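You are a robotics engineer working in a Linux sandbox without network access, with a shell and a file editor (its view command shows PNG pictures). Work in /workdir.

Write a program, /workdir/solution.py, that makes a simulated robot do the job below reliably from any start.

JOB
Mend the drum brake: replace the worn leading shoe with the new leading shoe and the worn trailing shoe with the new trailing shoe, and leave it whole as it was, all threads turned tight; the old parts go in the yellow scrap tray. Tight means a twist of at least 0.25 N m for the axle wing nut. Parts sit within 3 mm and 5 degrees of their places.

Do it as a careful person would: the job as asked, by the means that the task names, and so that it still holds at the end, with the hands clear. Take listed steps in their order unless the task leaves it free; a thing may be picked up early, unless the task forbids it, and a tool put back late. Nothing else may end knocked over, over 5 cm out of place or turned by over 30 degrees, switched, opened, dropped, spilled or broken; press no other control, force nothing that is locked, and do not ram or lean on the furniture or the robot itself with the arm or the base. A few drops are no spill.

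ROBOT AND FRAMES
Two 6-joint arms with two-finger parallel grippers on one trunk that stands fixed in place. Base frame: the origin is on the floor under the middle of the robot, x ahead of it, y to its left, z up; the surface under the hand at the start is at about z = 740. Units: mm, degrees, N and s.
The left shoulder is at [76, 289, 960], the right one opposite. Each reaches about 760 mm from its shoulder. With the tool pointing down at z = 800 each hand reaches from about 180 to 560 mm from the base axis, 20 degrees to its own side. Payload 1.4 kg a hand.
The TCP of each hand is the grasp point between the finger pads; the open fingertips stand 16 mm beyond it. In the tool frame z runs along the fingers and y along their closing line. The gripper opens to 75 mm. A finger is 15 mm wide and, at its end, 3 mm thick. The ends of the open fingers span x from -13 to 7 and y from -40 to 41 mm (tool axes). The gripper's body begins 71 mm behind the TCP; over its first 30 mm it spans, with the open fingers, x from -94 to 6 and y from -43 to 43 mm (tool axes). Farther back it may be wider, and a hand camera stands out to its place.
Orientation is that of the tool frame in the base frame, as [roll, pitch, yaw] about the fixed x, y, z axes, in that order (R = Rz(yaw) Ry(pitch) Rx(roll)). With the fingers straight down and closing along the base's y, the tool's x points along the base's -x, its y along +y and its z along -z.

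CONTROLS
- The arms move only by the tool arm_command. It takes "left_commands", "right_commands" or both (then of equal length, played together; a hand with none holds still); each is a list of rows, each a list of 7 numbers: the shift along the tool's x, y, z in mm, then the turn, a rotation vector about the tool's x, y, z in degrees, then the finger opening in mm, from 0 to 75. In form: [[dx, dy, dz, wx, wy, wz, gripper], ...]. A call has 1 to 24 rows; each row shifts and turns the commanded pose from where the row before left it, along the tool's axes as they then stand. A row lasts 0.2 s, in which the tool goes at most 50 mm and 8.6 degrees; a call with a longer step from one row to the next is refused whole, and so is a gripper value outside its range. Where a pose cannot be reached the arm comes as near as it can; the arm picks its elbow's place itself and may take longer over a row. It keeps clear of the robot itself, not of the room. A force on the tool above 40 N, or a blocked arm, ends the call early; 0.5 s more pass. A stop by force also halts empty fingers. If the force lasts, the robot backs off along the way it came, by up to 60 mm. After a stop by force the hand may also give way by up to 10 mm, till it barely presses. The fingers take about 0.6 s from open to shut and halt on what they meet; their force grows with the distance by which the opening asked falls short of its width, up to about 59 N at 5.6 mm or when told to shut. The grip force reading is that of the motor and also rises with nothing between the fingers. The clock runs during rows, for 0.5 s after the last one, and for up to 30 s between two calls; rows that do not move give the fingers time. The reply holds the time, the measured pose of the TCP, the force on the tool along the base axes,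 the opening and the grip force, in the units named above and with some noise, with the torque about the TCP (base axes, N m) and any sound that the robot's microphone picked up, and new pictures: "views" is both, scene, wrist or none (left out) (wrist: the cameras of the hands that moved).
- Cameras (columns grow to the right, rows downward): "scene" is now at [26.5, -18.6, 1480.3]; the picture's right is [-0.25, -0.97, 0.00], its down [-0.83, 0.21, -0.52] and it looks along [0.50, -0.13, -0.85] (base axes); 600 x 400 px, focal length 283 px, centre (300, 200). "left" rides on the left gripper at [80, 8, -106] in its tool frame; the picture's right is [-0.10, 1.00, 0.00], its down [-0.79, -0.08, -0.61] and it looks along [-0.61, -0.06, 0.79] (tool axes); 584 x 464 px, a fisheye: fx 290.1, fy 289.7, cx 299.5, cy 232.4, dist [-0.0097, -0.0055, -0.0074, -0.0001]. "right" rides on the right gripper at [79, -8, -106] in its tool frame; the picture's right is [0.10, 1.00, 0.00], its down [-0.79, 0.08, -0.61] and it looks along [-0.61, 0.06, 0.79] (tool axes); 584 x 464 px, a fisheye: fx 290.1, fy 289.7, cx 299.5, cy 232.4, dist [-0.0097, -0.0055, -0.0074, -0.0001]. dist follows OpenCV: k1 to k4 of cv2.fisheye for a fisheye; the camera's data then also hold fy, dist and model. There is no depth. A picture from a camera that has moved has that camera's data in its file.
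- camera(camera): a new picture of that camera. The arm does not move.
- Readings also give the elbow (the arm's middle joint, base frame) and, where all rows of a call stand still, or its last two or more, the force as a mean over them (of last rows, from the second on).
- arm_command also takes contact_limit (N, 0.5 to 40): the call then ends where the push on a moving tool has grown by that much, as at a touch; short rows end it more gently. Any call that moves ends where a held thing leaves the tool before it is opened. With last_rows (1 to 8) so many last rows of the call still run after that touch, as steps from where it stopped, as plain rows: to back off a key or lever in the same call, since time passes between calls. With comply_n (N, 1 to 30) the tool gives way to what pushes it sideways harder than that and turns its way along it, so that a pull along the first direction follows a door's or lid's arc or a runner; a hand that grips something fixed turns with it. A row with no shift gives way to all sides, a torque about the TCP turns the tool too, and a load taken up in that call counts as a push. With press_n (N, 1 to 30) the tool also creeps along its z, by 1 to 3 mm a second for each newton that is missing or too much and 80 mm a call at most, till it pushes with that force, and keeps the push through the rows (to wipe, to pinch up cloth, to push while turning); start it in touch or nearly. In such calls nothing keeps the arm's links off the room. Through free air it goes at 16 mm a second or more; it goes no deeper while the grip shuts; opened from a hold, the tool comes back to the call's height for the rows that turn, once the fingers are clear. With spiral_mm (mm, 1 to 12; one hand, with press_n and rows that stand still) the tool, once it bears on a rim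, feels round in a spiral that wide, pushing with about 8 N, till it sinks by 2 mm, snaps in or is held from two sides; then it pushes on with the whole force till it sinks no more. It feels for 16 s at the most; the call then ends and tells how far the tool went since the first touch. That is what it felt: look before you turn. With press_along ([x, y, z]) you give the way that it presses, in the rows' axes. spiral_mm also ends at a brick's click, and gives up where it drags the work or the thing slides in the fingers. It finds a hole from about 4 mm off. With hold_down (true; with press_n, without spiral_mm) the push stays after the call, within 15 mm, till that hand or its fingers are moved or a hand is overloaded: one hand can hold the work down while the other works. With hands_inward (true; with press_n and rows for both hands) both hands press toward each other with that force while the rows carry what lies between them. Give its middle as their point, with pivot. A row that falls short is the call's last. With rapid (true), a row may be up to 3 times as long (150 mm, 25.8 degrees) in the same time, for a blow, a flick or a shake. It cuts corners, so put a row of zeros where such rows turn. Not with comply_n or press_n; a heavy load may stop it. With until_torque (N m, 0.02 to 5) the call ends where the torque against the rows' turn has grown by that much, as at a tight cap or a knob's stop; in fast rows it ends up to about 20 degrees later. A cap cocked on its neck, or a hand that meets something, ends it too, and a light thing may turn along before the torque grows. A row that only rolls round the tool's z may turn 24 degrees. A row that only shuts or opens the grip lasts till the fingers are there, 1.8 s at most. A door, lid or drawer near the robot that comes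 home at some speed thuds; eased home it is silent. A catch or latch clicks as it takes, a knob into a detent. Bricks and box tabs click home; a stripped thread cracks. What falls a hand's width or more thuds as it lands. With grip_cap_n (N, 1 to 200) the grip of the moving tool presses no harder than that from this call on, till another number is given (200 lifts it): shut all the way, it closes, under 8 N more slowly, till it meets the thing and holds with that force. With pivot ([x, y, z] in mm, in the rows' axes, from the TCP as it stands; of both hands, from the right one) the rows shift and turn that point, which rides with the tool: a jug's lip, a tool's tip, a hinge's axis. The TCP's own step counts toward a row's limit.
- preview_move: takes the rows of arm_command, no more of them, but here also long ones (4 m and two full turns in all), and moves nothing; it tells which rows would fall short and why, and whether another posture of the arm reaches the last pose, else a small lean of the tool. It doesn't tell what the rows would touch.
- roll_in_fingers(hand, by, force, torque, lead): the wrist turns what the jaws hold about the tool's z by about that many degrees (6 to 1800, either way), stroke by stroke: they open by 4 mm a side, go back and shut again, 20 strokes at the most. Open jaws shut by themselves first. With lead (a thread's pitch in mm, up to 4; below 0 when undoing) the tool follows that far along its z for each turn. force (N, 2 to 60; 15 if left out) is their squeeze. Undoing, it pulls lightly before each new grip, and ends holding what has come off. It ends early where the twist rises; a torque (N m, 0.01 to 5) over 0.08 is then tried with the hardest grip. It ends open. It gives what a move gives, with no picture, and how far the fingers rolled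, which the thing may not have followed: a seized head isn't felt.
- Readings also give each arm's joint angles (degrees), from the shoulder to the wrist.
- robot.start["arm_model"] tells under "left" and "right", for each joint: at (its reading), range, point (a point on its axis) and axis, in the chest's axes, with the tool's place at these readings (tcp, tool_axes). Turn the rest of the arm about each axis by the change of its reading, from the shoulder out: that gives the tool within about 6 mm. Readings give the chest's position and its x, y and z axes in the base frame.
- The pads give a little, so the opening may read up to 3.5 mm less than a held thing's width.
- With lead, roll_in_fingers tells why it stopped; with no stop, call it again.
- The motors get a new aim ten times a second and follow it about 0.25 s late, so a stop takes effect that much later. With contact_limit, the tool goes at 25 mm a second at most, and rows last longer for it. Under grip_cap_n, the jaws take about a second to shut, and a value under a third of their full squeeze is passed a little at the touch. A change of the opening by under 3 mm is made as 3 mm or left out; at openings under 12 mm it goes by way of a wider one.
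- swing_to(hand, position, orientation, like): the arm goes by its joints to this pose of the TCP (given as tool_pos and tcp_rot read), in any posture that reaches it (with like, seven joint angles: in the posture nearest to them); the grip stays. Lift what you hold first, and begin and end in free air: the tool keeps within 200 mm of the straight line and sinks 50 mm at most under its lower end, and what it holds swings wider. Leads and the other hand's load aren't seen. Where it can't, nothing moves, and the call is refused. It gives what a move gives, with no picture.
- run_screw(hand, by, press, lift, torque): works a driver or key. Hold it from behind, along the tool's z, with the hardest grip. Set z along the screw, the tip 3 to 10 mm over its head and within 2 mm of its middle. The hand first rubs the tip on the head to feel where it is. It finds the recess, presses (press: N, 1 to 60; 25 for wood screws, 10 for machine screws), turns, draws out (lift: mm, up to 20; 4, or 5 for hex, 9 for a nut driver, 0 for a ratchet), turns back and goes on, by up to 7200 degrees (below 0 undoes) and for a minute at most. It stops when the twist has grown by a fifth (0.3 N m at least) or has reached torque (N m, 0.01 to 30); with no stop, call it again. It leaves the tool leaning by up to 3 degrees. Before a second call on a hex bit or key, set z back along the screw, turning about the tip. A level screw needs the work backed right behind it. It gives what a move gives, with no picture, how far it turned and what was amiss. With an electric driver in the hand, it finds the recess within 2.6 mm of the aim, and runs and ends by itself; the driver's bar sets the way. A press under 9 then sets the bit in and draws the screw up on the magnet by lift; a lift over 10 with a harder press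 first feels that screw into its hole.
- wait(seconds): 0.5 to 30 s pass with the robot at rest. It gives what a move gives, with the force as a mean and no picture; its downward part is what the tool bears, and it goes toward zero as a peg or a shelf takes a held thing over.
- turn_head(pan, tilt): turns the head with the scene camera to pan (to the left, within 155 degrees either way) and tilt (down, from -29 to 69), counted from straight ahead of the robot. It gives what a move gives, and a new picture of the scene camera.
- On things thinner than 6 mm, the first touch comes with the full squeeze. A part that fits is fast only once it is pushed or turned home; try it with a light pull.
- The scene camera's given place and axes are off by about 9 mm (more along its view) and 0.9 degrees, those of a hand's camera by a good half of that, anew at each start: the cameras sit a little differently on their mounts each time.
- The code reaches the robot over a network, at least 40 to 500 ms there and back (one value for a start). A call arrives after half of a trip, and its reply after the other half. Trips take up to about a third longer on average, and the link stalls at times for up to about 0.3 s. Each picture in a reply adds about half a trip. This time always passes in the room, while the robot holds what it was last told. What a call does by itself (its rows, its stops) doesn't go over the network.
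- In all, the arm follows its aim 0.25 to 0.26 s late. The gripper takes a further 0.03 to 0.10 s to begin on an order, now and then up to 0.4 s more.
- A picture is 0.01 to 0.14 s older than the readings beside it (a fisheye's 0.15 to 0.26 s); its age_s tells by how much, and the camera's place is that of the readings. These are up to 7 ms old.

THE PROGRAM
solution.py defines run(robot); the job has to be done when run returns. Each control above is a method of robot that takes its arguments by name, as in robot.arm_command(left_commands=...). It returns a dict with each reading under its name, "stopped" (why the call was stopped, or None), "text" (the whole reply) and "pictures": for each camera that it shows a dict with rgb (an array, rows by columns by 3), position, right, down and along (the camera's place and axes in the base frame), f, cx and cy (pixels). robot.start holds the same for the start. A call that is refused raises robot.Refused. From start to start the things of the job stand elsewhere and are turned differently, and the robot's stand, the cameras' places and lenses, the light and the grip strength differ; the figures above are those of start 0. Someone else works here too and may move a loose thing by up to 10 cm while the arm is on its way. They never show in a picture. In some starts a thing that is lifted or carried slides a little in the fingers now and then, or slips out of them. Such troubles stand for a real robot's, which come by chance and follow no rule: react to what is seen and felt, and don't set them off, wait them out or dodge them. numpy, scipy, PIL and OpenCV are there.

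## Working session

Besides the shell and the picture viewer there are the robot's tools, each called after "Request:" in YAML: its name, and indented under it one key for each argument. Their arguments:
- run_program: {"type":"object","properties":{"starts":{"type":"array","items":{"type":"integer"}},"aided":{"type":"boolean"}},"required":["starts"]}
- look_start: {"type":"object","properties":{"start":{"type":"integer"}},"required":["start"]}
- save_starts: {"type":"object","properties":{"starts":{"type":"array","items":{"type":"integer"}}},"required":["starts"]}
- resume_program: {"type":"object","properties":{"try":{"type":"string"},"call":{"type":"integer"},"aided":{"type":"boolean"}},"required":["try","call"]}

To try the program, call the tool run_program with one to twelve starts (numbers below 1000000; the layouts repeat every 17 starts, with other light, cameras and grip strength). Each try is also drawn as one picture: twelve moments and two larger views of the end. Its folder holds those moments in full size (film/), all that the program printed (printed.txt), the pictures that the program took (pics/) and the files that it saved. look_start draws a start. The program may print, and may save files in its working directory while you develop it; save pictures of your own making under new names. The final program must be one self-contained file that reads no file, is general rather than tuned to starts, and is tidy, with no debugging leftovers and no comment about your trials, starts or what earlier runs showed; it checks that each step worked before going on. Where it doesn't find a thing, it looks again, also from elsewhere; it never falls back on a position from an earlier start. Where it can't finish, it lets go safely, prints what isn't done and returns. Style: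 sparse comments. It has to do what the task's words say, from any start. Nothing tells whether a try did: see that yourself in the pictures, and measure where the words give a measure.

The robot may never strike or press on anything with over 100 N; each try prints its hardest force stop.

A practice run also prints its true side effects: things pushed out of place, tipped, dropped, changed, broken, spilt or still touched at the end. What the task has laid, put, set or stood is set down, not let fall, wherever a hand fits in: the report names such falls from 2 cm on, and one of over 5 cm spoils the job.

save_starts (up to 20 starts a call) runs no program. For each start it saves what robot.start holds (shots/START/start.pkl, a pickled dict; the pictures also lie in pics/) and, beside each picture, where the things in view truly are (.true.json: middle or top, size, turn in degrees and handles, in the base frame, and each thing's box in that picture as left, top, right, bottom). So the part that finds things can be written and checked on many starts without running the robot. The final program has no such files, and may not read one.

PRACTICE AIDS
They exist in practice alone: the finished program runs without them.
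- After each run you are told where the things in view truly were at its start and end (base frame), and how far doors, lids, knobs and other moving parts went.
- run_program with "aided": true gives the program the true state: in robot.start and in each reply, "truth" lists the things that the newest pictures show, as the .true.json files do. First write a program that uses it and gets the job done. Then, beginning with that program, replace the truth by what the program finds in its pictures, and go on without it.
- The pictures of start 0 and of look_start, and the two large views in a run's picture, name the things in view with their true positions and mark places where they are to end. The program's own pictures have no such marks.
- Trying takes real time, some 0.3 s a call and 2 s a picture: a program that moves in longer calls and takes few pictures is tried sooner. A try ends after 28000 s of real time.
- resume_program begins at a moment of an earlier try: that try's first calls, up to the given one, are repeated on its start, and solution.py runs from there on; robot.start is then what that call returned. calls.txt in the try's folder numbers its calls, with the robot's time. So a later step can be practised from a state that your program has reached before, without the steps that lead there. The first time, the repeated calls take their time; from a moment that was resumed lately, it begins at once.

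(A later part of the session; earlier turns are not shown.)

```bash
cd /workdir && cat src/p3_vision.py && cat dev/t4.py dev/all.py
```

```text
# ---------------------------------------------------------------- pictures

SURE = 0.6  # the part of its edges that must be found before a thing counts as seen
SLIDE = 70  # pixels by which a guess can be off


class Picture:
    def __init__(self, data, plain=False):
        """A plain picture shows no print or pattern on strongly coloured things."""
        self.data, self.rgb = data, data['rgb']
        u, _, vt = np.linalg.svd(np.array([data['right'], data['down'], data['along']], float).T)
        self.place = pose(data['position'], u @ vt)
        self.f = np.array([data['f'], data.get('fy', data['f'])])
        self.centre = np.array([data['cx'], data['cy']])
        self.dist = np.r_[np.asarray(data['dist'])[::-1], 1] if 'dist' in data else None
        soft = cv2.GaussianBlur(self.rgb.astype(np.float32), (0, 0), 0.7)
        log = 100 * np.log(soft + 25)
        colour = cv2.GaussianBlur(log[..., :1] - log[..., :0:-1], (0, 0), 0.6) * [0.8, 1.2]
        grey = soft.mean(2)
        self.channels = np.dstack([100 * np.sqrt(grey / np.percentile(grey, 75) + 0.1) * 1.6, colour]).astype(np.float32)
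        light, warm = self.channels[..., 0], self.channels[..., 1]
        if plain:
            neutral = np.median(warm)
            np.clip(warm, neutral - 35, neutral + 35, out=warm)
            light += (np.median(light) - light) * np.clip((abs(warm - neutral) - 23) / 12, 0, 1)
        self.spots = cv2.GaussianBlur(light, (0, 0), 2.6) - cv2.GaussianBlur(light, (0, 0), 0.9)
        self.slopes = [cv2.GaussianBlur(cv2.Sobel(self.channels, cv2.CV_32F, *o) / 8, (0, 0), 1) for o in ((1, 0), (0, 1))]
        self.maps = {}

    def evidence(self, kind, sector):
        """How much each pixel looks like an edge of a kind and a direction, with a margin to slide into."""
        if (kind, sector) not in self.maps:
            c, s = polar(1, sector * 22.5).astype(np.float32)
            dx, dy = self.slopes
            g = self.spots if kind == DOT else contrast(c * dx + s * dy, kind) - abs(contrast(c * dy - s * dx, kind))
            g = cv2.dilate(np.clip(g, 0, 4).astype(np.float32), np.ones((3, 3)))
            self.maps[kind, sector] = np.pad(np.round(60 * cv2.GaussianBlur(g, (0, 0), 1)).astype(np.uint8), SLIDE)
        return self.maps[kind, sector]

    def project(self, Q):
        r = norm(Q[..., :2]) + 1e-9
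        angle = np.arctan2(r, Q[..., 2])
        out = np.tan(np.minimum(angle, 1.5)) if self.dist is None else angle * np.polyval(self.dist, angle ** 2)
        return Q[..., :2] * (out / r)[..., None] * self.f + self.centre

    def ray(self, uv):
        m = (uv - self.centre) / self.f
        r = norm(m) + 1e-9
        angle = np.arctan(r)
        for _ in range(0 if self.dist is None else 10):
            angle = r / np.polyval(self.dist, angle ** 2)
        return np.concatenate([m * (np.sin(angle) / r)[..., None], np.cos(angle)[..., None]], -1)

    def shows(self, uv, margin=4):
        inside = ((uv > margin) & (uv < np.array(self.rgb.shape[1::-1]) - 1 - margin)).all(-1)
        return inside if self.dist is None else inside & (norm(uv - self.centre) < 295)

    def edges(self, shape, M, others=()):
        """The shape's edge points in view, with their pixels and inward normals; M is its pose in the camera."""
        P, T, kind = shape.seen_from(inv(M)[:3, 3])
        Q = apply(M, P)
        uv = self.project(Q)
        ok = self.shows(uv)
        for other, N in others:
            ok &= ~other.hides(apply(inv(N), Q), inv(N)[:3, 3], 1.0)
        t = self.project(apply(M, P + 0.1 * T)) - uv
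        n = t[:, ::-1] * [1, -1] / (norm(t)[:, None] + 1e-12)
        return P[ok], kind[ok], uv[ok], n[ok]

    def sample(self, image, uv):
        uv = uv.astype(np.float32)
        return cv2.remap(image, uv[..., 0], uv[..., 1], cv2.INTER_LINEAR, borderMode=cv2.BORDER_REPLICATE)

    def match(self, kind, uv, n, reach):
        """For each point the distance along its normal to the best edge of its kind, and that edge's strength."""
        t = np.arange(-reach - 1, reach + 1.1, 0.5)
        line = uv[:, None] + n[:, None] * t[:, None]
        across = n[:, None, ::-1] * [1, -1]
        profile = sum(self.sample(self.channels, line + k * across) for k in (-1, 0, 1)) / 3
        g = contrast(profile[:, 2:] - profile[:, :-2], kind[:, None])
        t = t[2:-2]
        peak = (g[:, 1:-1] >= g[:, :-2]) & (g[:, 1:-1] > g[:, 2:]) & (g[:, 1:-1] > 0)
        k = (peak * np.sqrt(abs(g[:, 1:-1])) * np.exp(-(t / reach) ** 2)).argmax(1)
        i = np.arange(len(k))
        offset = t[k] + 0.5 * vertex(g[i, k], g[i, k + 1], g[i, k + 2])
        strength = g[i, k + 1] * peak[i, k]
        dot = np.flatnonzero(kind == DOT)
        if len(dot):
            t = np.arange(-np.ceil(reach) - 1, reach + 1.1)
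            grid = np.stack(np.meshgrid(t, t), -1).reshape(-1, 2)
            g = self.sample(self.spots, np.round(uv[dot])[:, None] + grid)
            k = np.where(abs(grid).max(1) < t[-1], g, -99).argmax(1)
            i = np.arange(len(k))
            fine = np.stack([vertex(g[i, k - s], g[i, k], g[i, k + s]) for s in (1, len(t))], 1)
            offset[dot] = ((np.round(uv[dot]) + grid[k] + fine - uv[dot]) * n[dot]).sum(1)
            strength[dot] = g[i, k] * (abs(fine).max(1) <= 0.5)
        return offset, strength


def vertex(a, b, c):
    return np.clip(0.5 * (a - c) / np.minimum(a - 2 * b + c, -1e-6), -1, 1)


def apart(uv):
    """Leaves one of the points that fall on the same place in a picture."""
    return np.unique(np.round(uv / 2) @ [1, 1000], return_index=True)[1]


def contrast(step, kind):
    light, warm, red = np.moveaxis(step, -1, 0)
    return np.select([kind == k for k in (ANY, LIGHT, DARK, BLUE, WARM, RED)],
                     [np.hypot(light, warm), light, -light, -warm, warm, red], 0)


class Fit:
    """A shape's pose in the camera, refined from a start and weighed against a prior.

    Support is the part of its edges that is found, merit the same for the direction in which least is found,
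    and share the part that is in view.
    """

    def __init__(self, pics, shape, start, prior, spread, others=(), reaches=(6, 4, 3, 2, 2)):
        M, weight = start, np.linalg.inv(spread)
        self.pose, self.info, self.support, self.merit, self.share = M, np.zeros((6, 6)), 0.0, 0.0, 0.0
        for reach in reaches:
            P, kind, uv, n = pics[0].edges(shape, M, others)
            if len(P) < 20:
                return
            offset, strength = np.hstack([pic.match(kind, uv, n, reach) for pic in pics])
            P, uv, n = (np.tile(a, (len(pics), 1)) for a in (P, uv, n))
            trust = np.clip((strength - 1) / 5, 0, 1)

            def miss(N):
                return ((pics[0].project(apply(N, P)) - uv) * n).sum(1) - offset

            for _ in range(3):
                r = miss(M)
                J = np.array([miss(nudged(M, 0.01 * e)) - r for e in np.eye(6)]).T / 0.01
                w = trust / (1 + (r / (0.3 * reach)) ** 2) ** 2
                self.info = J.T @ (J * w[:, None])
                M = nudged(M, -np.linalg.solve(self.info + weight, J.T @ (w * r) + weight @ between(prior, M)))
        self.pose, self.share = M, len(P) / len(shape.seen_from(inv(M)[:3, 3])[0])
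        found, i = (strength > 1.8) & (abs(miss(M)) < 0.9), apart(uv)
        facing = (n[i] @ polar(1, np.arange(0, 180, 30)).T) ** 4
        self.support, self.merit = found.mean(), (found[i] @ facing / (facing.sum(0) + 1)).min()


def scan(pic, shape, starts, radius, others=(), keep=3, least=20):
    """The best of the given poses, each slid across the picture by up to radius pixels."""
    found, radius = [], int(radius)
    for M in starts:
        P, kind, uv, n = pic.edges(shape, M, others)
        if len(P) < least:
            continue
        score = np.zeros((radius + 1, radius + 1), np.float32)
        picked = np.unique(np.linspace(0, len(P) - 1, 250).astype(int))
        sector = np.round(np.arctan2(n[:, 1], n[:, 0]) * 8 / np.pi).astype(int) % 16 * (kind < DOT)
        for i in picked[apart(uv[picked])]:
            x, y = np.round(uv[i]).astype(int) + SLIDE - radius
            score += pic.evidence(kind[i], sector[i])[y:y + 2 * radius + 1:2, x:x + 2 * radius + 1:2]
        y, x = np.unravel_index(score.argmax(), score.shape)
        a, b = pic.ray(uv.mean(0)), pic.ray(uv.mean(0) + [2 * x - radius, 2 * y - radius])
        found.append((score[y, x] / max(len(picked), 40), pose(R=rot(*np.degrees(np.cross(a, b)))) @ M))
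    return [M for _, M in sorted(found, key=lambda f: -f[0])[:keep]]


def variants(M, turns=(0,), depths=(1,)):
    return [pose(M[:3, 3] * d, M[:3, :3] @ rot(z=a)) for a in turns for d in depths]


def best_fit(pic, shape, prior, spread, others, radius, tries):
    starts = [prior] + scan(pic, shape, tries, radius, others)
    return max((Fit([pic], shape, M, prior, spread, others) for M in starts), key=lambda f: f.support)


def propped_fit(pic, shape, fit, others):
    """A better fit, if there is one, for a thing that leans on something."""
    best, spread = fit, np.diag([400, 400, 400, 225, 225, 225])
    for _ in range(2 * (fit.support < 0.85)):
        middle = shape.middle(best.pose)
        tries = [shifted(turned(best.pose, rot(*a), middle), middle * d)
                 for a in product((-12, 0, 12), repeat=3) for d in (-0.08, -0.04, 0, 0.04)]
        best = max(best, best_fit(pic, shape, best.pose, spread, others, 8, tries), key=lambda f: f.support)
    return best if best.support > fit.support + 0.07 else fit


def search(pic, camera, thing, areas, turns, rests, others=(), loose=False, guesses=()):
    """Where a thing may lie, the likeliest first; each area is a point on a level surface and a reach from it."""
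    eye, origin, shape = inv(camera), camera[:3, 3], thing.shape
    pic, spread = Picture(pic.data, loose), np.diag([100, 100, 100, 25, 25, 64])

    def lying(p, yaw=0):
        return eye @ pose(p, rot(z=yaw))

    def polish(M, rest=np.eye(4)):
        tries = [N @ rest for N in variants(M, range(-15, 16, 3), (0.97, 1, 1.03))]
        return best_fit(pic, shape, M @ rest, spread, others, 8, tries)

    def distinct(fits):
        fits = sorted((fit for fit in fits if fit.share > (0.8 if loose else 0.5)), key=lambda fit: -fit.support - fit.merit)
        rays = [unit(shape.middle(fit.pose)) for fit in fits]
        return [fit for i, fit in enumerate(fits) if all(norm(rays[i] - ray) > 0.07 for ray in rays[:i])][:5]

    fits = [polish(eye @ T) for T in guesses]
    for (centre, reach), rest in product(areas, rests):
        step = 55 * norm(origin - centre) / pic.f[0]
        axis = np.linspace(-reach, reach, 2 * int(np.ceil(2 * reach / step)) + 1)[1::2]
        places = [p for p in centre + list(product(axis, axis, [0])) if pic.shows(pic.project(apply(eye, p)))]
        full = len(shape.seen_from(inv(lying(centre) @ rest)[:3, 3])[0])
        hints = []
        for M in scan(pic, shape, [lying(p, a) @ rest for p in places for a in turns], 40, others, 60, 0.4 * full):
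            T = camera @ M @ inv(rest)
            p = origin + (T[:3, 3] - origin) * (centre[2] - origin[2]) / (T[2, 3] - origin[2])
            if len(hints) < 8 and all(norm(p - q) > 15 or abs(wrap(yaw_of(T) - a)) > 25 for q, a in hints):
                hints.append((p, yaw_of(T)))
                fits.append(polish(lying(*hints[-1]), rest))
    fits = distinct(fits)
    if thing.twin is not None:
        fits += [polish(fit.pose @ thing.twin) for fit in fits]
    if loose:
        fits = [propped_fit(pic, shape, fit, others) for fit in fits if fit.support > 0.3]
    note('fits', [(round(float(f.support), 2), round(float(f.merit), 2), shape.middle(camera @ f.pose).round(), round(tilt_of(camera @ f.pose))) for f in distinct(fits)])
    return [camera @ fit.pose for fit in distinct(fits) if fit.support > SURE and fit.merit > 0.5 * loose]




_rng = [None]
PLAN, LIFTS = {}, {}
_lift, _drive = Job.lift, Hand.drive


class Seq:
    def __init__(self, v): self.v = list(v)
    def __float__(self): return float(self.v.pop(0) if len(self.v) > 1 else self.v[0])


def lift(self, hand, part, height):
    key = part.name + ('-out' if part.host else '-in')
    LIFTS['now'] = key
    return _lift(self, hand, part, height)


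def drive(self, aims, **options):
    key = LIFTS.get('now')
    if self.held and key in PLAN and len(aims) > 4:
        if PLAN[key] < len(aims) - 3:
            n, g = min(PLAN.pop(key), 20), self.grip
            self.grip = Seq([g] * n + [min(self.width + 12, 75)])
            try:
                _drive(self, aims[:n + 3])
            except Mishap:
                pass
            print('    INJECT', key, (self.pose @ self.in_hand)[:3, 3] - [0, 0, TABLE], '@%d' % CALLS[0])
            self.set_grip(0)
            raise Mishap('injected')
        PLAN[key] = max(0, PLAN[key] - (len(aims) - 3))
    return _drive(self, aims, **options)


Job.lift, Hand.drive = lift, drive
_recover1 = Job.recover


def recover(self, hand):
    part = hand.held
    try:
        _recover1(self, hand)
    finally:
        if part: tr(part.name)


Job.recover = recover


def run(robot):
    rng = np.random.default_rng(int(abs(robot.start['left_force'][0] * 1000 + robot.start['pictures']['left']['rgb'].sum())))
    keys = ['nut-out', 'drum-out', 'spring-out', 'worn leading shoe-out', 'worn trailing shoe-out', 'new leading shoe-in',
            'new trailing shoe-in', 'spring-in', 'drum-in', 'nut-in']
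    odds = np.array([2, .5, 2, 1, 1, 1.5, 1.5, 2, .5, 2])
    if robot.start['t'] < 1:
        PLAN.update({str(k): int(rng.integers(10, 30)) for k in rng.choice(keys, 4, replace=False, p=odds / odds.sum())})
    print('PLAN', PLAN)
    job, first = begin(robot)
    play(job, first, 11)
    tr('')


def run(robot):
    job, first = begin(robot)
    play(job, first, 99)
    tr('')
```

```bash
cd /workdir && cat src/p0_geom.py src/p1_shape.py src/p2_models.py
```

```text
"""Change the shoes of a drum brake with two soft arms, guided by models fitted in the hand cameras."""
import random
from contextlib import suppress
from functools import cached_property, lru_cache, partial
from itertools import islice, product

import cv2
import numpy as np
from scipy.spatial import ConvexHull
from scipy.spatial.transform import Rotation

TABLE = 740.0
DOWN = np.diag([-1.0, 1.0, -1.0])


class Trouble(Exception):
    """The job cannot go on."""


class Mishap(Exception):
    """A step went wrong and may be tried again."""


class Blocked(Mishap):
    """Something is in the way."""


# ---------------------------------------------------------------- geometry

def rot(x=0.0, y=0.0, z=0.0):
    return Rotation.from_rotvec([x, y, z], degrees=True).as_matrix()


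def rotvec(R):
    return Rotation.from_matrix(R).as_rotvec(degrees=True)


def pose(p=(0, 0, 0), R=None):
    T = np.eye(4)
    T[:3, 3] = p
    if R is not None:
        T[:3, :3] = R
    return T


def inv(T):
    return pose(-T[:3, :3].T @ T[:3, 3], T[:3, :3].T)


def apply(T, P):
    return np.asarray(P, float) @ T[:3, :3].T + T[:3, 3]


def shifted(T, d):
    return pose(T[:3, 3] + d, T[:3, :3])


def raised(T, dz):
    return shifted(T, [0, 0, dz])


def nudged(T, x):
    """T moved by a shift and a rotation vector, both in its own axes."""
    return T @ pose(x[:3], rot(*x[3:]))


def between(A, B):
    D = inv(A) @ B
    return np.r_[D[:3, 3], rotvec(D[:3, :3])]


def blend(A, B, t):
    return pose(A[:3, 3] + t * (B[:3, 3] - A[:3, 3]), A[:3, :3] @ rot(*t * rotvec(A[:3, :3].T @ B[:3, :3])))


def stages(A, B, step, turn):
    way = between(A, B)
    n = int(max(1, np.ceil(norm(way[:3]) / step), np.ceil(norm(way[3:]) / turn)))
    return [blend(A, B, i / n) for i in range(1, n + 1)]


def turned(T, R, point):
    return pose(point + R @ (T[:3, 3] - point), R @ T[:3, :3])


def norm(v):
    return np.linalg.norm(v, axis=-1)


def unit(v):
    return v / (norm(v) + 1e-9)


def wrap(a, period=360):
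    return (a + period / 2) % period - period / 2


def polar(r, a):
    a = np.radians(a)
    return np.stack([r * np.cos(a), r * np.sin(a)], -1)


def bearing(v):
    return np.degrees(np.arctan2(v[1], v[0]))


def yaw_of(T):
    return np.degrees(np.arctan2(T[1, 0] - T[0, 1], T[0, 0] + T[1, 1]))


def tilt_of(T):
    return np.degrees(np.arccos(np.clip(T[2, 2], -1, 1)))


def tool(p, yaw, lean=0.0):
    """Fingers down, then leant away from the camera, which looks along the yaw."""
    return pose(p, rot(z=yaw) @ rot(y=-lean) @ DOWN)


def pinch(point, yaw, lean, back):
    """The tool with the low corner of its fingertips level with a point, and some way behind it."""
    return tool(np.subtract(point, [*polar(back, yaw), 0]), yaw, lean) @ pose([-6.1, 0, -16])


def pinches(frame, width, leans, depth=7):
    """Grasps from either side round the y axis of a frame, each with its width."""
    return [(frame @ tool([0, 0, 0], yaw, lean) @ pose([0.7, 0, depth - 16]), width) for lean in leans for yaw in (0, 180)]


def heading(T):
    return wrap(bearing(T[:3, 1]) - 90)


# ---------------------------------------------------------------- arm kinematics

SHOULDER, UPPER, FORE, LINK = 20.0, 264.0, 252.3, 74.1
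WRIST, LENS = np.array([44.0, 0.0, 166.3]), np.array([80.0, 0.0, -106.0])
GUARDED = np.array([[0, 0, 0], LENS, [-44, 0, -100], -WRIST])
DECK = np.array([[226, 850], [194, 875], [245, 905], [225, 905]])  # x or z that each must pass to clear the robot
STIFFNESS = np.array([75.0, 75, 75, 14, 14, 14])  # N m per radian
DRAG = np.array([0.2, 0.42, 0.27, 0.3, 0.3, 0.22])  # degrees by which friction holds each joint back


def arm_pose(base, q):
    """q: bearing, bends of the shoulder, elbow and wrist, swing and roll."""
    slopes = np.cumsum(q[1:4])
    out, up = np.array([UPPER, FORE, LINK]) @ polar(1, slopes)[:, ::-1]
    R = rot(z=q[0]) @ rot(y=slopes[2]) @ rot(x=q[4]) @ rot(z=-q[5])
    return pose(base + [*polar(SHOULDER + out, q[0]), up] + R @ WRIST, R)


def arm_angles(base, T):
    w = T[:3, 3] - T[:3, :3] @ WRIST - base
    az = bearing(w)
    R = rot(z=-az) @ T[:3, :3]
    link = bearing([R[2, 2], R[0, 2]]) % 360
    swing = -np.degrees(np.arcsin(np.clip(R[1, 2], -1, 1)))
    roll = -bearing((rot(x=-swing) @ rot(y=-link) @ R)[:, 0])
    v = np.array([w[2], norm(w[:2]) - SHOULDER]) - polar(LINK, link)
    span = norm(v)
    bend = [np.degrees(np.arccos(np.clip((a * a + span * span - b * b) / (2 * a * span), -1, 1)))
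            for a, b in ((UPPER, FORE), (FORE, UPPER))]
    return np.array([az, bearing(v) - bend[0], sum(bend), link - bearing(v) - bend[1], swing, roll]), span


def arm_slack(base, T):
    """How far a pose is from the arm's limits, in millimetres or degrees."""
    q, span = arm_angles(base, T)
    return min(UPPER + FORE - span, span - 150, 88 - abs(q[3] - 13.8), 80 - abs(q[4]), 118 - abs(q[5]),
               *(apply(T, GUARDED)[:, ::2] - DECK).max(1))


def arm_yield(base, q, force, point):
    """By how many degrees the joints must aim ahead to exert a force at a point of the tool."""
    at = apply(arm_pose(base, q), point)
    work = np.array([(apply(arm_pose(base, q + 0.01 * e), point) - at) @ force for e in np.eye(6)])
    return np.degrees(work / 1000 / np.radians(0.01) / STIFFNESS)


# ---------------------------------------------------------------- shapes

SKIP, ANY, LIGHT, DARK, BLUE, WARM, RED, DOT = range(8)


def along(P, step, *tags):
    P = np.asarray(P, float)
    s = np.r_[0, np.cumsum(norm(np.diff(P, axis=0)))]
    n = max(2, int(s[-1] / step))
    at = (np.arange(n) + 0.5) * s[-1] / n
    i = np.searchsorted(s, at) - 1
    T = (P[i + 1] - P[i]) / (s[i + 1] - s[i])[:, None]
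    return np.c_[P[i] + T * (at - s[i])[:, None], T, np.tile(tags, (n, 1))]


class Shape:
    """Edges to look for and convex solids that may hide them.

    Outlines run anticlockwise; the kind of an edge tells how its inside differs from its outside.
    """

    two_faced = False  # whether it looks from below as it does from above

    def __init__(self, *parts):
        self.edges, self.tubes, self.solids = [], [], []
        for part in parts:
            self.edges += part.edges
            self.tubes += part.tubes
            self.solids += part.solids

    def moved(self, T):
        """A copy that is shifted, and turned about z or mirrored."""
        copy, R = Shape(), T[:3, :3]
        copy.edges, copy.tubes = ([np.c_[apply(T, E[:, :3]), E[:, 3:6] @ R.T * np.linalg.det(R), E[:, 6:]] for E in part]
                                  for part in (self.edges, self.tubes))
        for planes, circle in self.solids:
            normals = planes[:, :3] @ R.T
            copy.solids.append((np.c_[normals, planes[:, 3] + normals @ T[:3, 3]],
                                None if circle is None else np.r_[apply(T, [*circle[:2], 0])[:2], circle[2]]))
        return copy

    def curve(self, P, front, back=None, step=2.5):
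        self.edges.append(along(P, step, front, front if back is None else back))

    def tube(self, P, r, kind, step=2.0):
        self.tubes.append(along(P, step, r, kind))

    def line(self, a, b, front, back=None, cut=1.0, step=2.5):
        a, b = np.asarray(a, float), np.asarray(b, float)
        d = (b - a) / norm(b - a) * cut
        self.curve([a + d, b - d], front, back, step)

    def arc(self, c, r, z, front, back=None, span=(0, 360), step=2.5):
        self.curve(np.c_[c + polar(r, np.linspace(*span, 121)), np.full(121, z)], front, back, step)

    def outline(self, corners, z, front, back=None, cut=1.0, step=2.5):
        for a, b in zip(corners, np.roll(corners, -1, 0)):
            self.line([*a, z], [*b, z], front, back, cut, step)

    def dots(self, P):
        for t in ([1, 0, 0], [0, 1, 0]):
            self.edges.append(np.c_[P, np.tile([*t, DOT, DOT], (len(P), 1))])

    def cylinder(self, c, r, z0, z1, side=SKIP):
        self.solids.append((np.array([[0, 0, 1, z1], [0, 0, -1, -z0]], float), np.r_[c, r]))
        if side:
            self.tube([[*c, z0 + 1], [*c, z1 - 1]], r, side)

    def block(self, P):
        planes = np.unique(np.round(ConvexHull(P).equations, 4), axis=0)
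        self.solids.append((planes * [1, 1, 1, -1], None))

    def prism(self, corners, z0, z1):
        self.block([[*c, z] for c in corners for z in (z0, z1)])

    def band(self, r0, r1, span, z0, z1, pieces):
        cuts = np.linspace(*span, pieces + 1)
        for a, b in zip(cuts, cuts[1:]):
            inner = r0 / np.cos(np.radians(b - a) / 2)
            self.prism([polar(inner, a), polar(inner, b), *polar(r1, np.linspace(a, b, 3))], z0, z1)

    def seen_from(self, eye):
        if self.two_faced and eye[2] < 0:
            P, T, kind = self.seen_from(eye * [1, 1, -1])
            return P * [1, 1, -1], T * [-1, -1, 1], kind
        E = np.vstack([np.zeros((0, 8))] + self.edges)
        facing = (np.cross(E[:, 3:6], [0, 0, 1]) * (eye - E[:, :3])).sum(1) > 0
        out = [np.c_[E[:, :6], np.where(facing, E[:, 6], E[:, 7])]]
        for tube in self.tubes:
            P, T, r = tube[:, :3], tube[:, 3:6], tube[:, 6:7]
            aside = np.cross(T, eye - P)
            sine = np.minimum(r / norm(aside)[:, None], 1)
            aside /= norm(aside)[:, None]
            for s in (1, -1):
                rim = P + r * (s * aside * np.sqrt(1 - sine ** 2) + np.cross(aside, T) * sine)
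                out.append(np.c_[rim, s * T, tube[:, 7]])
        E = np.vstack(out)
        E = E[(E[:, 6] != SKIP) & ~self.hides(E[:, :3], eye, -0.4)]
        return E[:, :3], E[:, 3:6], E[:, 6].astype(int)

    def hides(self, P, eye, grow):
        d = eye - P
        hidden = np.zeros(len(P), bool)
        for planes, circle in self.solids:
            rate = d @ planes[:, :3].T + 1e-9
            t = (planes[:, 3] + grow - P @ planes[:, :3].T) / rate
            lo, hi = np.where(rate < 0, t, 0).max(1), np.where(rate > 0, t, 1).min(1)
            if circle is not None:
                o = P[:, :2] - circle[:2]
                a, b = (d[:, :2] ** 2).sum(1) + 1e-9, (o * d[:, :2]).sum(1)
                root = np.sqrt(np.maximum(b * b - a * ((o * o).sum(1) - (circle[2] + grow) ** 2), 0))
                lo, hi = np.maximum(lo, (-b - root) / a), np.minimum(hi, (-b + root) / a)
            hidden |= hi > np.maximum(lo, 0)
        return hidden

    def distance(self, P):
        """Roughly how near the points come to the solids; below zero inside."""
        least = np.inf
        for planes, circle in self.solids:
            gap = (P @ planes[:, :3].T - planes[:, 3]).max(1)
            if circle is not None:
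                gap = np.maximum(gap, norm(P[:, :2] - circle[:2]) - circle[2])
            least = min(least, gap.min())
        return least

    @cached_property
    def points(self):
        return np.vstack(self.edges or self.tubes)[:, :3]

    def middle(self, T):
        return apply(T, (self.points.min(0) + self.points.max(0)) / 2)

    def bottom(self, T):
        return apply(T, self.points)[:, 2].min()


def rectangle(x0, x1, y0, y1):
    return np.array([[x0, y0], [x1, y0], [x1, y1], [x0, y1]], float)


def finger_shape(width):
    shape = Shape()
    for s in (1, -1):
        def at(x, y, z):
            return [x, s * (width / 2 + y), z]
        chain = [at(-47.4, 0, -44.4), at(-7.5, 0, 15.4), at(6.1, 0, 16), at(6.1, 2.65, 16),
                 at(6, 7.5, -10.8), at(6.5, 21.1, -44.4)]
        for a, b in zip(chain, chain[1:]):
            length = norm(np.subtract(a, b))
            shape.line(*((b, a) if s > 0 else (a, b)), DARK, cut=max(0.8, 0.12 * length), step=min(2, length / 9))
        shape.block(chain[1:5] + [at(-7.5, 2.65, 15.4), at(6, 0, -10.8), at(-25, 0, -10.8), at(-25, 6, -10.8)])
        shape.block([at(6, 0, -10.8), at(6, 7.5, -10.8), at(-25, 0, -10.8), at(-25, 6, -10.8)]
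                    + [at(x, y, -71) for x in (7, -66) for y in (0, 33)])
    shape.prism(rectangle(-94, 7, -60, 60), -130, -62)
    return shape


@lru_cache
def hand_points(width):
    """Points on the fingers, and a little outside the gripper's body and its camera."""
    rungs = [(z, *(np.interp(z, (-44, -11, 16), ends) for ends in ((-49, -26, -7.5), (23, 8, 2.7))))
             for z in (16, 13, 10, 6, 1, -5, -12, -20, -28, -36, -44, -54)]
    fingers = [[x, s * (width / 2 + y), z] for z, far, thick in rungs
               for x, y, s in product(np.linspace(far, 6, 4), (0, thick), (1, -1))]
    body = [*product(np.linspace(-101, 12, 11), np.linspace(-50, 50, 10), [-64]),
            *product((-101, -60, -25, 12), (-50, -16, 16, 50), (-85, -105, -150, -195))]
    return np.vstack([fingers, body, LENS + list(product((-20, 20), (-28, 0, 28), (-20, 20)))])


# The brake's frame lies on the table under the axle, with the label toward -x.
DRUM_Z, SHOE_Z, SPRING_Z, NUT_Z, AXLE_TOP = 37.0, 45.0, 49.6, 97.0, 116.0
PITCH, THREAD = 1.5, 9.0
EYE, HOLE = np.array([36.0, 9.45]), np.array([-15.3, 30.8])
LOOP = np.array([[21.3, 0], [19.8, 8], [15.9, 14.8], [7, 20.5], [0, 21.8], [-8, 24.5], HOLE])


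def base_shape():
    shape = Shape()
    shape.outline(rectangle(-75, 75, -80, 80), 12.2, SKIP, BLUE, cut=9, step=4)
    shape.outline(rectangle(-75, 75, -80, 80), 3, BLUE, SKIP, cut=9, step=4)
    shape.outline(rectangle(-72.9, -59, -42.7, 42.7), 12.4, WARM)
    shape.prism(rectangle(-75, 75, -80, 80), 3, 12.2)
    shape.arc((0, 0), 60.1, 30.8, WARM, SKIP, step=4)
    shape.cylinder((0, 0), 60, 31, 35)
    shape.cylinder((0, 0), 5, 95, AXLE_TOP)
    return shape


def plate_shape():
    shape = base_shape()
    shape.arc((0, 0), 60.1, 35.8, ANY, LIGHT, step=4)
    shape.cylinder((0, 0), 5, 50, 95, ANY)
    return shape


def shoe_shape(side, new):
    """A shoe about the axle, eye toward +x, on the left for side 1."""
    shape, dark = Shape(), ANY if new else DARK
    shape.arc((0, 0), 43.9, 8.8, ANY, span=(22, 161))
    shape.arc((0, 0), 43.9, 2.4, SKIP, ANY, span=(32, 158))
    shape.arc((0, 0), 26.7, 2.4, ANY, span=(32, 152))
    shape.arc((0, 0), 26.7, -2.4, SKIP, ANY, span=(32, 152))
    shape.arc((0, 0), 48, 8.8, BLUE if new else ANY, span=(34, 148))
    for span in ((21, 33), (149, 163)):
        shape.arc((0, 0), 48, 8.8, ANY, dark, span=span)
        shape.arc((0, 0), 48, -8.8, dark, SKIP, span=span)
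    shape.arc((0, 0), 51.8, 7.9, ANY, span=(35, 147))
    shape.arc((0, 0), 51.8, -7.9, dark, SKIP, span=(35, 147))
    for r, a in ((51.8, 34), (51.8, 148), (48, 20), (48, 164), (48, 148)):
        shape.line([*polar(r, a), -8], [*polar(r, a), 8], ANY)
    shape.arc(EYE, 8.5, 8.6, ANY, step=2)
    shape.arc(EYE, 4.05, 8.6, ANY, step=1.5)
    shape.cylinder(EYE, 8.5, -8.6, 8.6, ANY)
    shape.arc(HOLE, 2.05, 2.4, DARK, step=1.2)
    pad = rectangle(-42.9, -29, 4.2, 11.8)
    shape.outline(pad, 8.7, ANY, step=2)
    shape.prism(pad, -8.7, 8.7)
    for corner in pad[:2]:
        shape.line([*corner, -8.7], [*corner, 8.7], ANY)
    shape.band(43.9, 48, (20, 164), -8.8, 8.8, 10)
    shape.band(47, 51.8, (34, 148), -7.9, 7.9, 8)
    shape.band(26.7, 45, (20, 164), -2.4, 2.4, 6)
    shape = shape.moved(np.diag([1, side, 1, 1]))
    shape.two_faced = True
    return shape


def spring_shape():
    shape = Shape()
    loop = np.vstack([LOOP[:0:-1] * [1, -1], LOOP])
    shape.tube(np.c_[loop, np.zeros(len(loop))], 1.7, RED)
    for end in loop[[0, -1]]:
        shape.tube([[*end, -8.5], [*end, -1]], 1.6, RED, 1)
    return shape


def drum_shape():
    shape = Shape()
    shape.arc((0, 0), 64, 24.2, SKIP, LIGHT)
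    shape.arc((0, 0), 27, 56.4, LIGHT, SKIP)
    shape.arc((0, 0), 57, 0, SKIP, step=10)
    shape.cylinder((0, 0), 57, 0, 23)
    shape.cylinder((0, 0), 64, 21, 23.8)
    shape.cylinder((0, 0), 19, 28, 50, ANY)
    shape.cylinder((0, 0), 27, 50.5, 56.4)
    for r, z in ((60.7, 23.8), (23.4, 56.5)):
        shape.dots(np.c_[polar(r, np.arange(10, 360, 20)), np.full(18, z)])
    return shape


def nut_shape():
    shape = Shape()
    shape.cylinder((0, 0), 9.6, 0, 13.8, ANY)
    shape.arc((0, 0), 9.6, 13.8, ANY, step=2)
    shape.arc((0, 0), 9.6, 0, SKIP, ANY, step=2)
    shape.arc((0, 0), 5, 13.8, DARK, step=1.5)
    shape.arc((0, 0), 5, 0, ANY, step=1.5)
    wing = np.array([[9.5, 3.3], [12.8, 4.3], [23.2, 14.1], [24, 21.6], [19.7, 24.3], [13.2, 21.1], [9.3, 15.6]])
    for s in (1, -1):
        shape.block([[s * r, y, z] for r, z in wing for y in (-2.2, 2.2)])
        for y in (-2.2, 2.2):
            for a, b in zip(wing, wing[1:]):
                shape.line([s * a[0], y, a[1]], [s * b[0], y, b[1]], ANY, cut=0.6, step=1.5)
        for r, z in wing[2:5]:
            shape.line([s * r, -2.2, z], [s * r, 2.2, z], ANY, cut=0.6, step=1.3)
    return shape


def box_shape(x, y, height):
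    shape, corners = Shape(), rectangle(-x, x, -y, y)
    shape.outline(corners, height, SKIP, WARM, cut=12, step=5)
    shape.outline(corners, 1, WARM, SKIP, cut=12, step=5)
    return shape


def tray_shape():
    shape = box_shape(77.5, 97.5, 35)
    shape.prism(rectangle(-66, 66, -86, 86), -9, 4)
    for s in (1, -1):
        shape.prism(s * rectangle(65.5, 77.5, -97.5, 97.5), 0, 35)
        shape.prism(s * rectangle(-77.5, 77.5, 85.5, 97.5), 0, 35)
    return shape


def board_shape():
    shape = box_shape(150, 150, 9)
    shape.prism(rectangle(-150, 150, -150, 150), 0, 9)
    shape.prism(rectangle(-82, -42, 48, 106), 0, 19)
    shape.cylinder((66, -76), 4, 0, 19)
    return shape
```

```bash
cd /workdir && cat dev/debug.py; cat dev/rp.py; cat dev/n.sh dev/sum.sh dev/b2.sh; ls; ls runs 2>/dev/null | tail -30
```

```text
# ================================================================ development hooks
import pickle, time, os, traceback
np.set_printoptions(precision=1, suppress=True, linewidth=200)
_n = [0]
_last = {}
CALLS = [0]
ROBOT = [None]
import builtins
QUIET = [False]


def print(*a, **kw):
    line = ' '.join(map(str, a))
    if QUIET[0]:
        with open('notes.txt', 'a') as f:
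            f.write(line + '\n')
    if not QUIET[0] or any(w in line for w in ('FAILED', 'Stopped', 'Both shoes', 'Traceback')):
        builtins.print(line, **kw)


def note(*args):
    if isinstance(args[0], Fit):
        return _last.update(fit=args[0])
    print('   ', *[round(float(a), 2) if isinstance(a, float) else between(np.eye(4), a) if getattr(a, "shape", 0) == (4, 4) else a for a in args], '@%d' % CALLS[0])


def overlay(pic, shape, M, others=(), tag=''):
    P, kind, uv, n = pic.edges(shape, M, others)
    lo, hi = (uv.min(0), uv.max(0)) if len(P) else (np.zeros(2), np.array([584, 464]))
    size = max(120, (hi - lo).max() + 50)
    sc = 560 / size
    o = (lo + hi) / 2 - size / 2
    im = cv2.warpAffine(pic.rgb, np.array([[sc, 0, -o[0] * sc], [0, sc, -o[1] * sc]]), (560, 560), flags=cv2.INTER_CUBIC)
    im = np.clip(im * (200 / max(np.percentile(im, 97), 60)), 0, 255).astype(np.uint8)
    if len(P):
        off, st = pic.match(kind, uv, n, 2)
        for p, g in zip(uv, (st > 1.8) & (abs(off) < 0.9)):
            cv2.circle(im, tuple(np.round((p - o) * sc * 16).astype(int)), 15, (0, 255, 0) if g else (255, 0, 0), -1, cv2.LINE_AA, 4)
    im = np.ascontiguousarray(im[::-1, ::-1, ::-1])
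    cv2.putText(im, tag, (4, 30), 0, 0.45, (0, 255, 255), 1)
    return im


_best = best_fit


def best_fit(pic, shape, prior, spread, others=(), *a, **kw):
    fit = _best(pic, shape, prior, spread, others, *a, **kw)
    _last.update(fit=fit, pic=pic, shape=shape, prior=prior, spread=spread, others=others)
    return fit


def _report(kind, hand, name, T=None):
    fit = _last['fit']
    _n[0] += 1
    tag = '%d %s %s %s sup %.2f sh %.2f d %s' % (_n[0], hand.side[0], kind, name, fit.support, fit.share, between(_last['prior'], fit.pose))
    print('  ', tag, *(() if T is None else ('at', T[:3, 3] - [0, 0, TABLE], rotvec(T[:3, :3]))), '@%d' % CALLS[0])
    cv2.imwrite('ov%03d.jpg' % _n[0], overlay(_last['pic'], _last['shape'], fit.pose, _last['others'], tag))


def _wrap(cls, name, after):
    f = getattr(cls, name)

    def g(*a, **kw):
        r = f(*a, **kw)
        after(r, *a)
        return r
    setattr(cls, name, g)


_wrap(Hand, 'locate', lambda r, h, thing, *a: _report('see' if r else 'MISS', h, thing.name, thing.pose))
_wrap(Hand, 'inspect', lambda r, h, *a: _report('held' if r else 'NOTHELD', h, h.held.name, h.pose @ h.in_hand))
_wrap(Job, 'measure', lambda r, job, h, part, *a: _report('meas', h, part.name))
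_wrap(Hand, 'calibrate', lambda r, h, *a: note('cal', h.side, r, h.mount[:3, 3]))
_wrap(Job, 'choose', lambda r, *a: note('lean', round(180 - tilt_of(r))))
_wrap(Job, 'lift', lambda r, job, h, *a: note('width', h.width))
_search = search


def search(pic, camera, thing, *a, **kw):
    t = time.time()
    T = _search(pic, camera, thing, *a, **kw)
    note('search', thing.name, T[0] if T else 'NONE', '%.0fs' % (time.time() - t))
    return T


class Spy:
    def __init__(self, robot):
        self._r = robot
        self.truth = {t['name']: t for t in robot.start.get('truth', [])}
        self.start, self.t = robot.start, 0

    def __getattr__(self, name):
        f = getattr(self._r, name)
        if name == 'Refused':
            return f

        def call(**kw):
            rep = f(**kw)
            CALLS[0] += 1
            self.t = rep.get('t', self.t)
            pickle.dump((CALLS[0], name, kw, {k: v for k, v in rep.items() if k != 'pictures'}), open('log.pkl', 'ab'))
            self.truth.update({t['name']: t for t in rep.get('truth', [])})
            self.last = rep
            extra = {k: v for k, v in rep.items() if v is not None and not k.startswith(('left_', 'right_', 'chest', 'head', 'stopped in')) and k not in ('text', 't', 'truth', 'pictures', 'taken', 'stops so far') and 'joints allow' not in k}
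            if extra:
                print('  !! call', CALLS[0], name, extra)
            return rep
        return call


def tr(*names):
    for k, t in ROBOT[0].truth.items():
        if any(n in k for n in names) and 'centre' in t:
            print('    truth', t['name'], t['centre'], 'yaw', t['yaw'], 'tilt', t['tilt'], t['foot_top_z'])


def objects(job):
    return [job, job.belief, *job.hands, job.brake, job.tray, job.board, job.nut, job.drum, job.spring, *job.shoes]


def save(job, k, tag='st'):
    obs = objects(job)

    class P(pickle.Pickler):
        def persistent_id(self, o):
            return next((i for i, x in enumerate(obs) if x is o), None)
    skip = ('robot', 'shape', 'twin', 'picture', 'reply', 'rests', 'radius', 'weight', 'play', 'period', 'holds', 'slide', 'squeeze', 'topple', 'right') 
    with open('%s%02d_%d.pkl' % (tag, k, CALLS[0]), 'wb') as f:
        P(f).dump([{a: v for a, v in o.__dict__.items() if a not in skip or o is job and a == 'right'} for o in obs])


def upgrade(job):
    """Bring a state saved by an older version up to date."""
    for p in job.parts:
        p.__dict__.setdefault('tried', [])
    if isinstance(job.blocked, list):
        job.blocked = None
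        for side in (-1, 1):
            job.new[side].spot = job.new[side].spot @ pose([0, 26 * side, 0])


def begin(robot):
    """Returns the job and the first step to do."""
    robot = ROBOT[0] = Spy(robot)
    QUIET[0] = True
    if robot.start['t'] < 1:
        return Job(robot), 0
    path = open('/workdir/dev/resume.txt').read().strip()
    robot.start = pickle.load(open('/workdir/shots/0/start.pkl', 'rb'))
    job = Job(robot)
    obs = objects(job)

    class U(pickle.Unpickler):
        def persistent_load(self, i):
            return obs[i]
    for o, d in zip(obs, U(open(path, 'rb')).load()):
        o.__dict__.update(d)
    upgrade(job)
    job.dress()
    k, CALLS[0] = map(int, path.split('/')[-1][2:-4].split('_'))
    rep = robot.wait(seconds=0.5)
    for h in job.hands:
        h.note(rep)
    if '/mi' in path:
        STEP[0] = k
        try:
            job.recover(job.active)
        except Mishap as e:
            print('MISHAP in first recovery', e)
    return job, k


STEP = [0]
_recover0 = Job.recover


def _recover(self, hand):
    save(self, STEP[0], 'mi')
    return _recover0(self, hand)


Job.recover = _recover


def play(job, first, last=99):
    for k, (name, step) in list(enumerate(job.steps()))[first:last]:
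        print('STEP', k, name, '@%d' % CALLS[0], 't %.0f' % ROBOT[0].t)
        try:
            STEP[0] = k
            job.attempt(step)
        except (Trouble, Mishap) as e:
            print('FAILED', k, name, repr(e), '@%d' % CALLS[0])
            job.let_go()
            return False
        except Exception:
            print(traceback.format_exc())
            return False
        save(job, k + 1)
    return True
"""Offline replay: exec this with SRC set; replay(run, state_file, hooks) reruns the program on logged replies."""
import pickle, os, json, glob, sys
SRC = globals().get('SRC', '/workdir/src')
exec(''.join(open(f).read() for f in sorted(glob.glob(SRC + '/p*.py'))))
exec(open('/workdir/dev/debug.py').read())
from PIL import Image
os.makedirs('/tmp/rp', exist_ok=True)
def load(run):
    f=open('/workdir/runs/%s/log.pkl'%run,'rb'); L={}
    while True:
        try: r=pickle.load(f); L[r[0]]=r
        except EOFError: return L
def loadpic(p):
    d=json.load(open(p[:-4]+'.json')); d['rgb']=np.array(Image.open(p).convert('RGB')); return d
class End(Exception): pass
class Replay:
    class Refused(Exception): pass
    def __init__(self, run, call):
        self.L, self.c = load(run), call
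        files=sorted(glob.glob('/workdir/runs/%s/pics/*.png'%run), key=lambda f:int(os.path.basename(f).split('_')[0]))
        files=[f for f in files if not os.path.basename(f).startswith('000')]
        self.files=dict(zip([c for c in self.L if self.L[c][1] in('camera','turn_head')], files))
        self.start=pickle.load(open('/workdir/shots/0/start.pkl','rb'))
    def __getattr__(self, name):
        def call(**kw):
            self.c+=1; CALLS[0]=self.c
            if self.c not in self.L: raise End()
            _,n,k,rep=self.L[self.c]
            if n!=name: raise End('diverged at %d'%self.c)
            rep=dict(rep)
            if self.c in self.files: rep['pictures']={kw.get('camera','scene'):loadpic(self.files[self.c])}
            return rep
        return call
def restore(run, k):
    path=glob.glob('/workdir/runs/%s/%s.pkl'%(run,'st%02d_*'%k if isinstance(k,int) else 'mi*_'+k))[0]
    call=int(path[:-4].split('_')[-1])
    robot=Replay(run,call); robot.t=0; ROBOT[0]=robot; CALLS[0]=call
    job=Job(robot); obs=objects(job)
    class U(pickle.Unpickler):
        def persistent_load(self,i): return obs[i]
    for o,d in zip(obs,U(open(path,'rb')).load()): o.__dict__.update(d)
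    (upgrade(job) if 'src_027' not in SRC else None); job.dress(); os.chdir('/tmp/rp')
    return job
#!/bin/bash
# n.sh run from to : the notes between two calls, compact
awk -v a=$2 -v b=${3:-99999} '{ if (match($0,/@[0-9]+/)) c=substr($0,RSTART+1,RLENGTH-1)+0; if (c>=a && c<=b) print }' /workdir/runs/$1/notes.txt | sed "s/array//g; s/np.float64//g; s/np.int64//g; s/arm_command {'stopped': 'stopped in//; s/; the commanded pose.*//; s/  */ /g; s/\[ /[/g; s/(\[/[/g; s/\])/]/g; s/\.,/,/g; s/ sh [0-9.]*//" | grep -v "^ turn \|^ lean\|^ width\|^ search" | cut -c1-${W:-200}
#!/bin/bash
# short digest of a run's notes.txt
for d in "$@"; do echo "=== $d $(grep -E ' cal ' $d/notes.txt | awk '{printf "%s ",$3}')"; grep -E "STEP|!!|MISHAP|FAILED|MISS|NOTHELD|NONE|height|stray|place [^0]|place 0 [^0]|seat|slide|Trace|Error|search .*@[0-9]{3}" $d/notes.txt | grep -v "torque grew" | sed "s/arm_command {'stopped': 'stopped in//; s/; the commanded pose.*//; s/, approached as far as the arm can//; s/^\(STEP [0-9]*\) .*@\([0-9]*\).*/\1@\2/; s/ @[0-9]*$//" | cut -c1-130 | sed 's/^ *//' | uniq | head -${N:-70} | tr '\n' ';' | sed 's/  */ /g; s/\[ /[/g; s/height /h/g; s/slide /sl/g; s/STEP /|/g'; echo; awk '/ sup /{for(i=1;i<=NF;i++) if($i=="sup" && $(i+1)<0.6) printf "%s:%s %s %s %s; ", $1,$3,$4,$(i+1),$NF}' $d/notes.txt; echo; done
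#!/bin/bash
rm -f /tmp/rp/b_*; export OMP_NUM_THREADS=1 OPENBLAS_NUM_THREADS=1
python3 /workdir/dev/bench.py "$1" 0 $2 > /tmp/a.txt 2>&1 & python3 /workdir/dev/bench.py "$1" 1 $2 > /tmp/b.txt 2>&1; wait; cat /tmp/a.txt /tmp/b.txt | grep -v search
dev
pics
runs
shots
solution.py
src
start0
032_start314
032_start315
033_start311
033_start313
033_start315
033_start316
033_start317
033_start318
034_start400
034_start401
034_start402
034_start403
034_start404
034_start405
034_start406
034_start407
034_start408
034_start409
034_start410
034_start411
035_start311
035_start313
035_start315
035_start316
035_start317
035_start318
035_start319
035_start320
035_start321
035_start322
```

```bash
cd /workdir && for r in 311 313; do echo "=== $r"; grep -n "INJECT\|FAILED\|PLAN" runs/035_start$r/notes.txt | cut -c1-200; ls runs/035_start$r/*.pkl | xargs -n1 basename | tr '\n' ' '; echo; done; for r in 315 316 317 320; do echo "=== $r"; grep -n "INJECT\|FAILED\|PLAN" runs/035_start$r/notes.txt | cut -c1-200; ls runs/035_start$r/*.pkl | xargs -n1 basename | tr '\n' ' '; echo; done
```

```text
=== 311
82:    INJECT nut-out [353.3 299.6  38.6] @174
110:    INJECT drum-out [506.5  49.3 119. ] @229
144:    INJECT worn leading shoe-out [ 538.3 -232.6   89.2] @303
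163:    INJECT new leading shoe-in [493.7  50.8 167.4] @334
187:FAILED 5 fit the new leading shoe Trouble('the new leading shoe was not found') @370
log.pkl mi01_175.pkl mi01_197.pkl mi02_230.pkl mi04_304.pkl mi05_335.pkl st01_30.pkl st02_217.pkl st03_258.pkl st04_280.pkl st05_317.pkl 
=== 313
82:    INJECT nut-out [ 369.7 -250.6  148.8] @171
117:    INJECT spring-out [ 495.8 -100.7  157.9] @255
194:FAILED 3 take out the spring Trouble('the spring cannot be picked up') @363
log.pkl mi01_172.pkl mi01_196.pkl mi03_256.pkl mi03_286.pkl mi03_308.pkl mi03_340.pkl st01_30.pkl st02_208.pkl st03_236.pkl 
=== 315
83:    INJECT nut-out [341.9 229.4   3.3] @177
151:    INJECT worn trailing shoe-out [ 542.9 -276.3  161.8] @336
198:    INJECT spring-in [519.5   8.1  58.8] @421
225:FAILED 8 refit the spring Trouble('the spring cannot be picked up') @455
log.pkl mi01_178.pkl mi06_337.pkl mi08_422.pkl st01_30.pkl st02_190.pkl st03_215.pkl st04_237.pkl st05_273.pkl st06_316.pkl st07_350.pkl st08_392.pkl 
=== 316
88:    INJECT drum-out [508.8  55.3 133.1] @193
190:    INJECT spring-in [470.4  77.9 161.6] @404
283:FAILED 8 refit the spring Trouble(Blocked('the spring cannot be laid down')) @506
log.pkl mi02_194.pkl mi08_405.pkl mi08_450.pkl mi08_472.pkl mi08_474.pkl mi08_476.pkl mi08_478.pkl mi08_480.pkl mi08_482.pkl mi08_484.pkl mi08_486.pkl mi08_488.pkl mi08_490.pkl mi08_492.pkl mi08_494.pkl mi08_496.pkl mi08_498.pkl mi08_500.pkl mi08_502.pkl mi08_504.pkl st01_30.pkl st02_183.pkl st03_223.pkl st04_246.pkl st05_277.pkl st06_314.pkl st07_349.pkl st08_387.pkl 
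=== 317
113:    INJECT worn leading shoe-out [ 532.8 -181.4   36.5] @264
132:    INJECT new leading shoe-in [518.6  92.1 164.9] @294
154:FAILED 5 fit the new leading shoe Trouble('the new leading shoe was not found') @326
log.pkl mi04_265.pkl mi05_295.pkl st01_30.pkl st02_180.pkl st03_206.pkl st04_235.pkl st05_278.pkl 
=== 320
82:    INJECT nut-out [338.6 188.   24.2] @176
129:    INJECT new leading shoe-in [467.7 101.9 163.1] @293
174:    INJECT worn trailing shoe-out [ 436.5 -261.7   34.5] @383
193:    INJECT new trailing shoe-in [474.   24.  165.8] @412
312:FAILED 10 put on the nut Trouble('the nut cannot be picked up') @606
log.pkl mi01_177.pkl mi05_294.pkl mi06_384.pkl mi07_413.pkl mi07_430.pkl mi07_454.pkl mi07_474.pkl st01_30.pkl st02_187.pkl st03_211.pkl st04_239.pkl st05_277.pkl st06_359.pkl st07_397.pkl st08_530.pkl st09_566.pkl st10_606.pkl 
```

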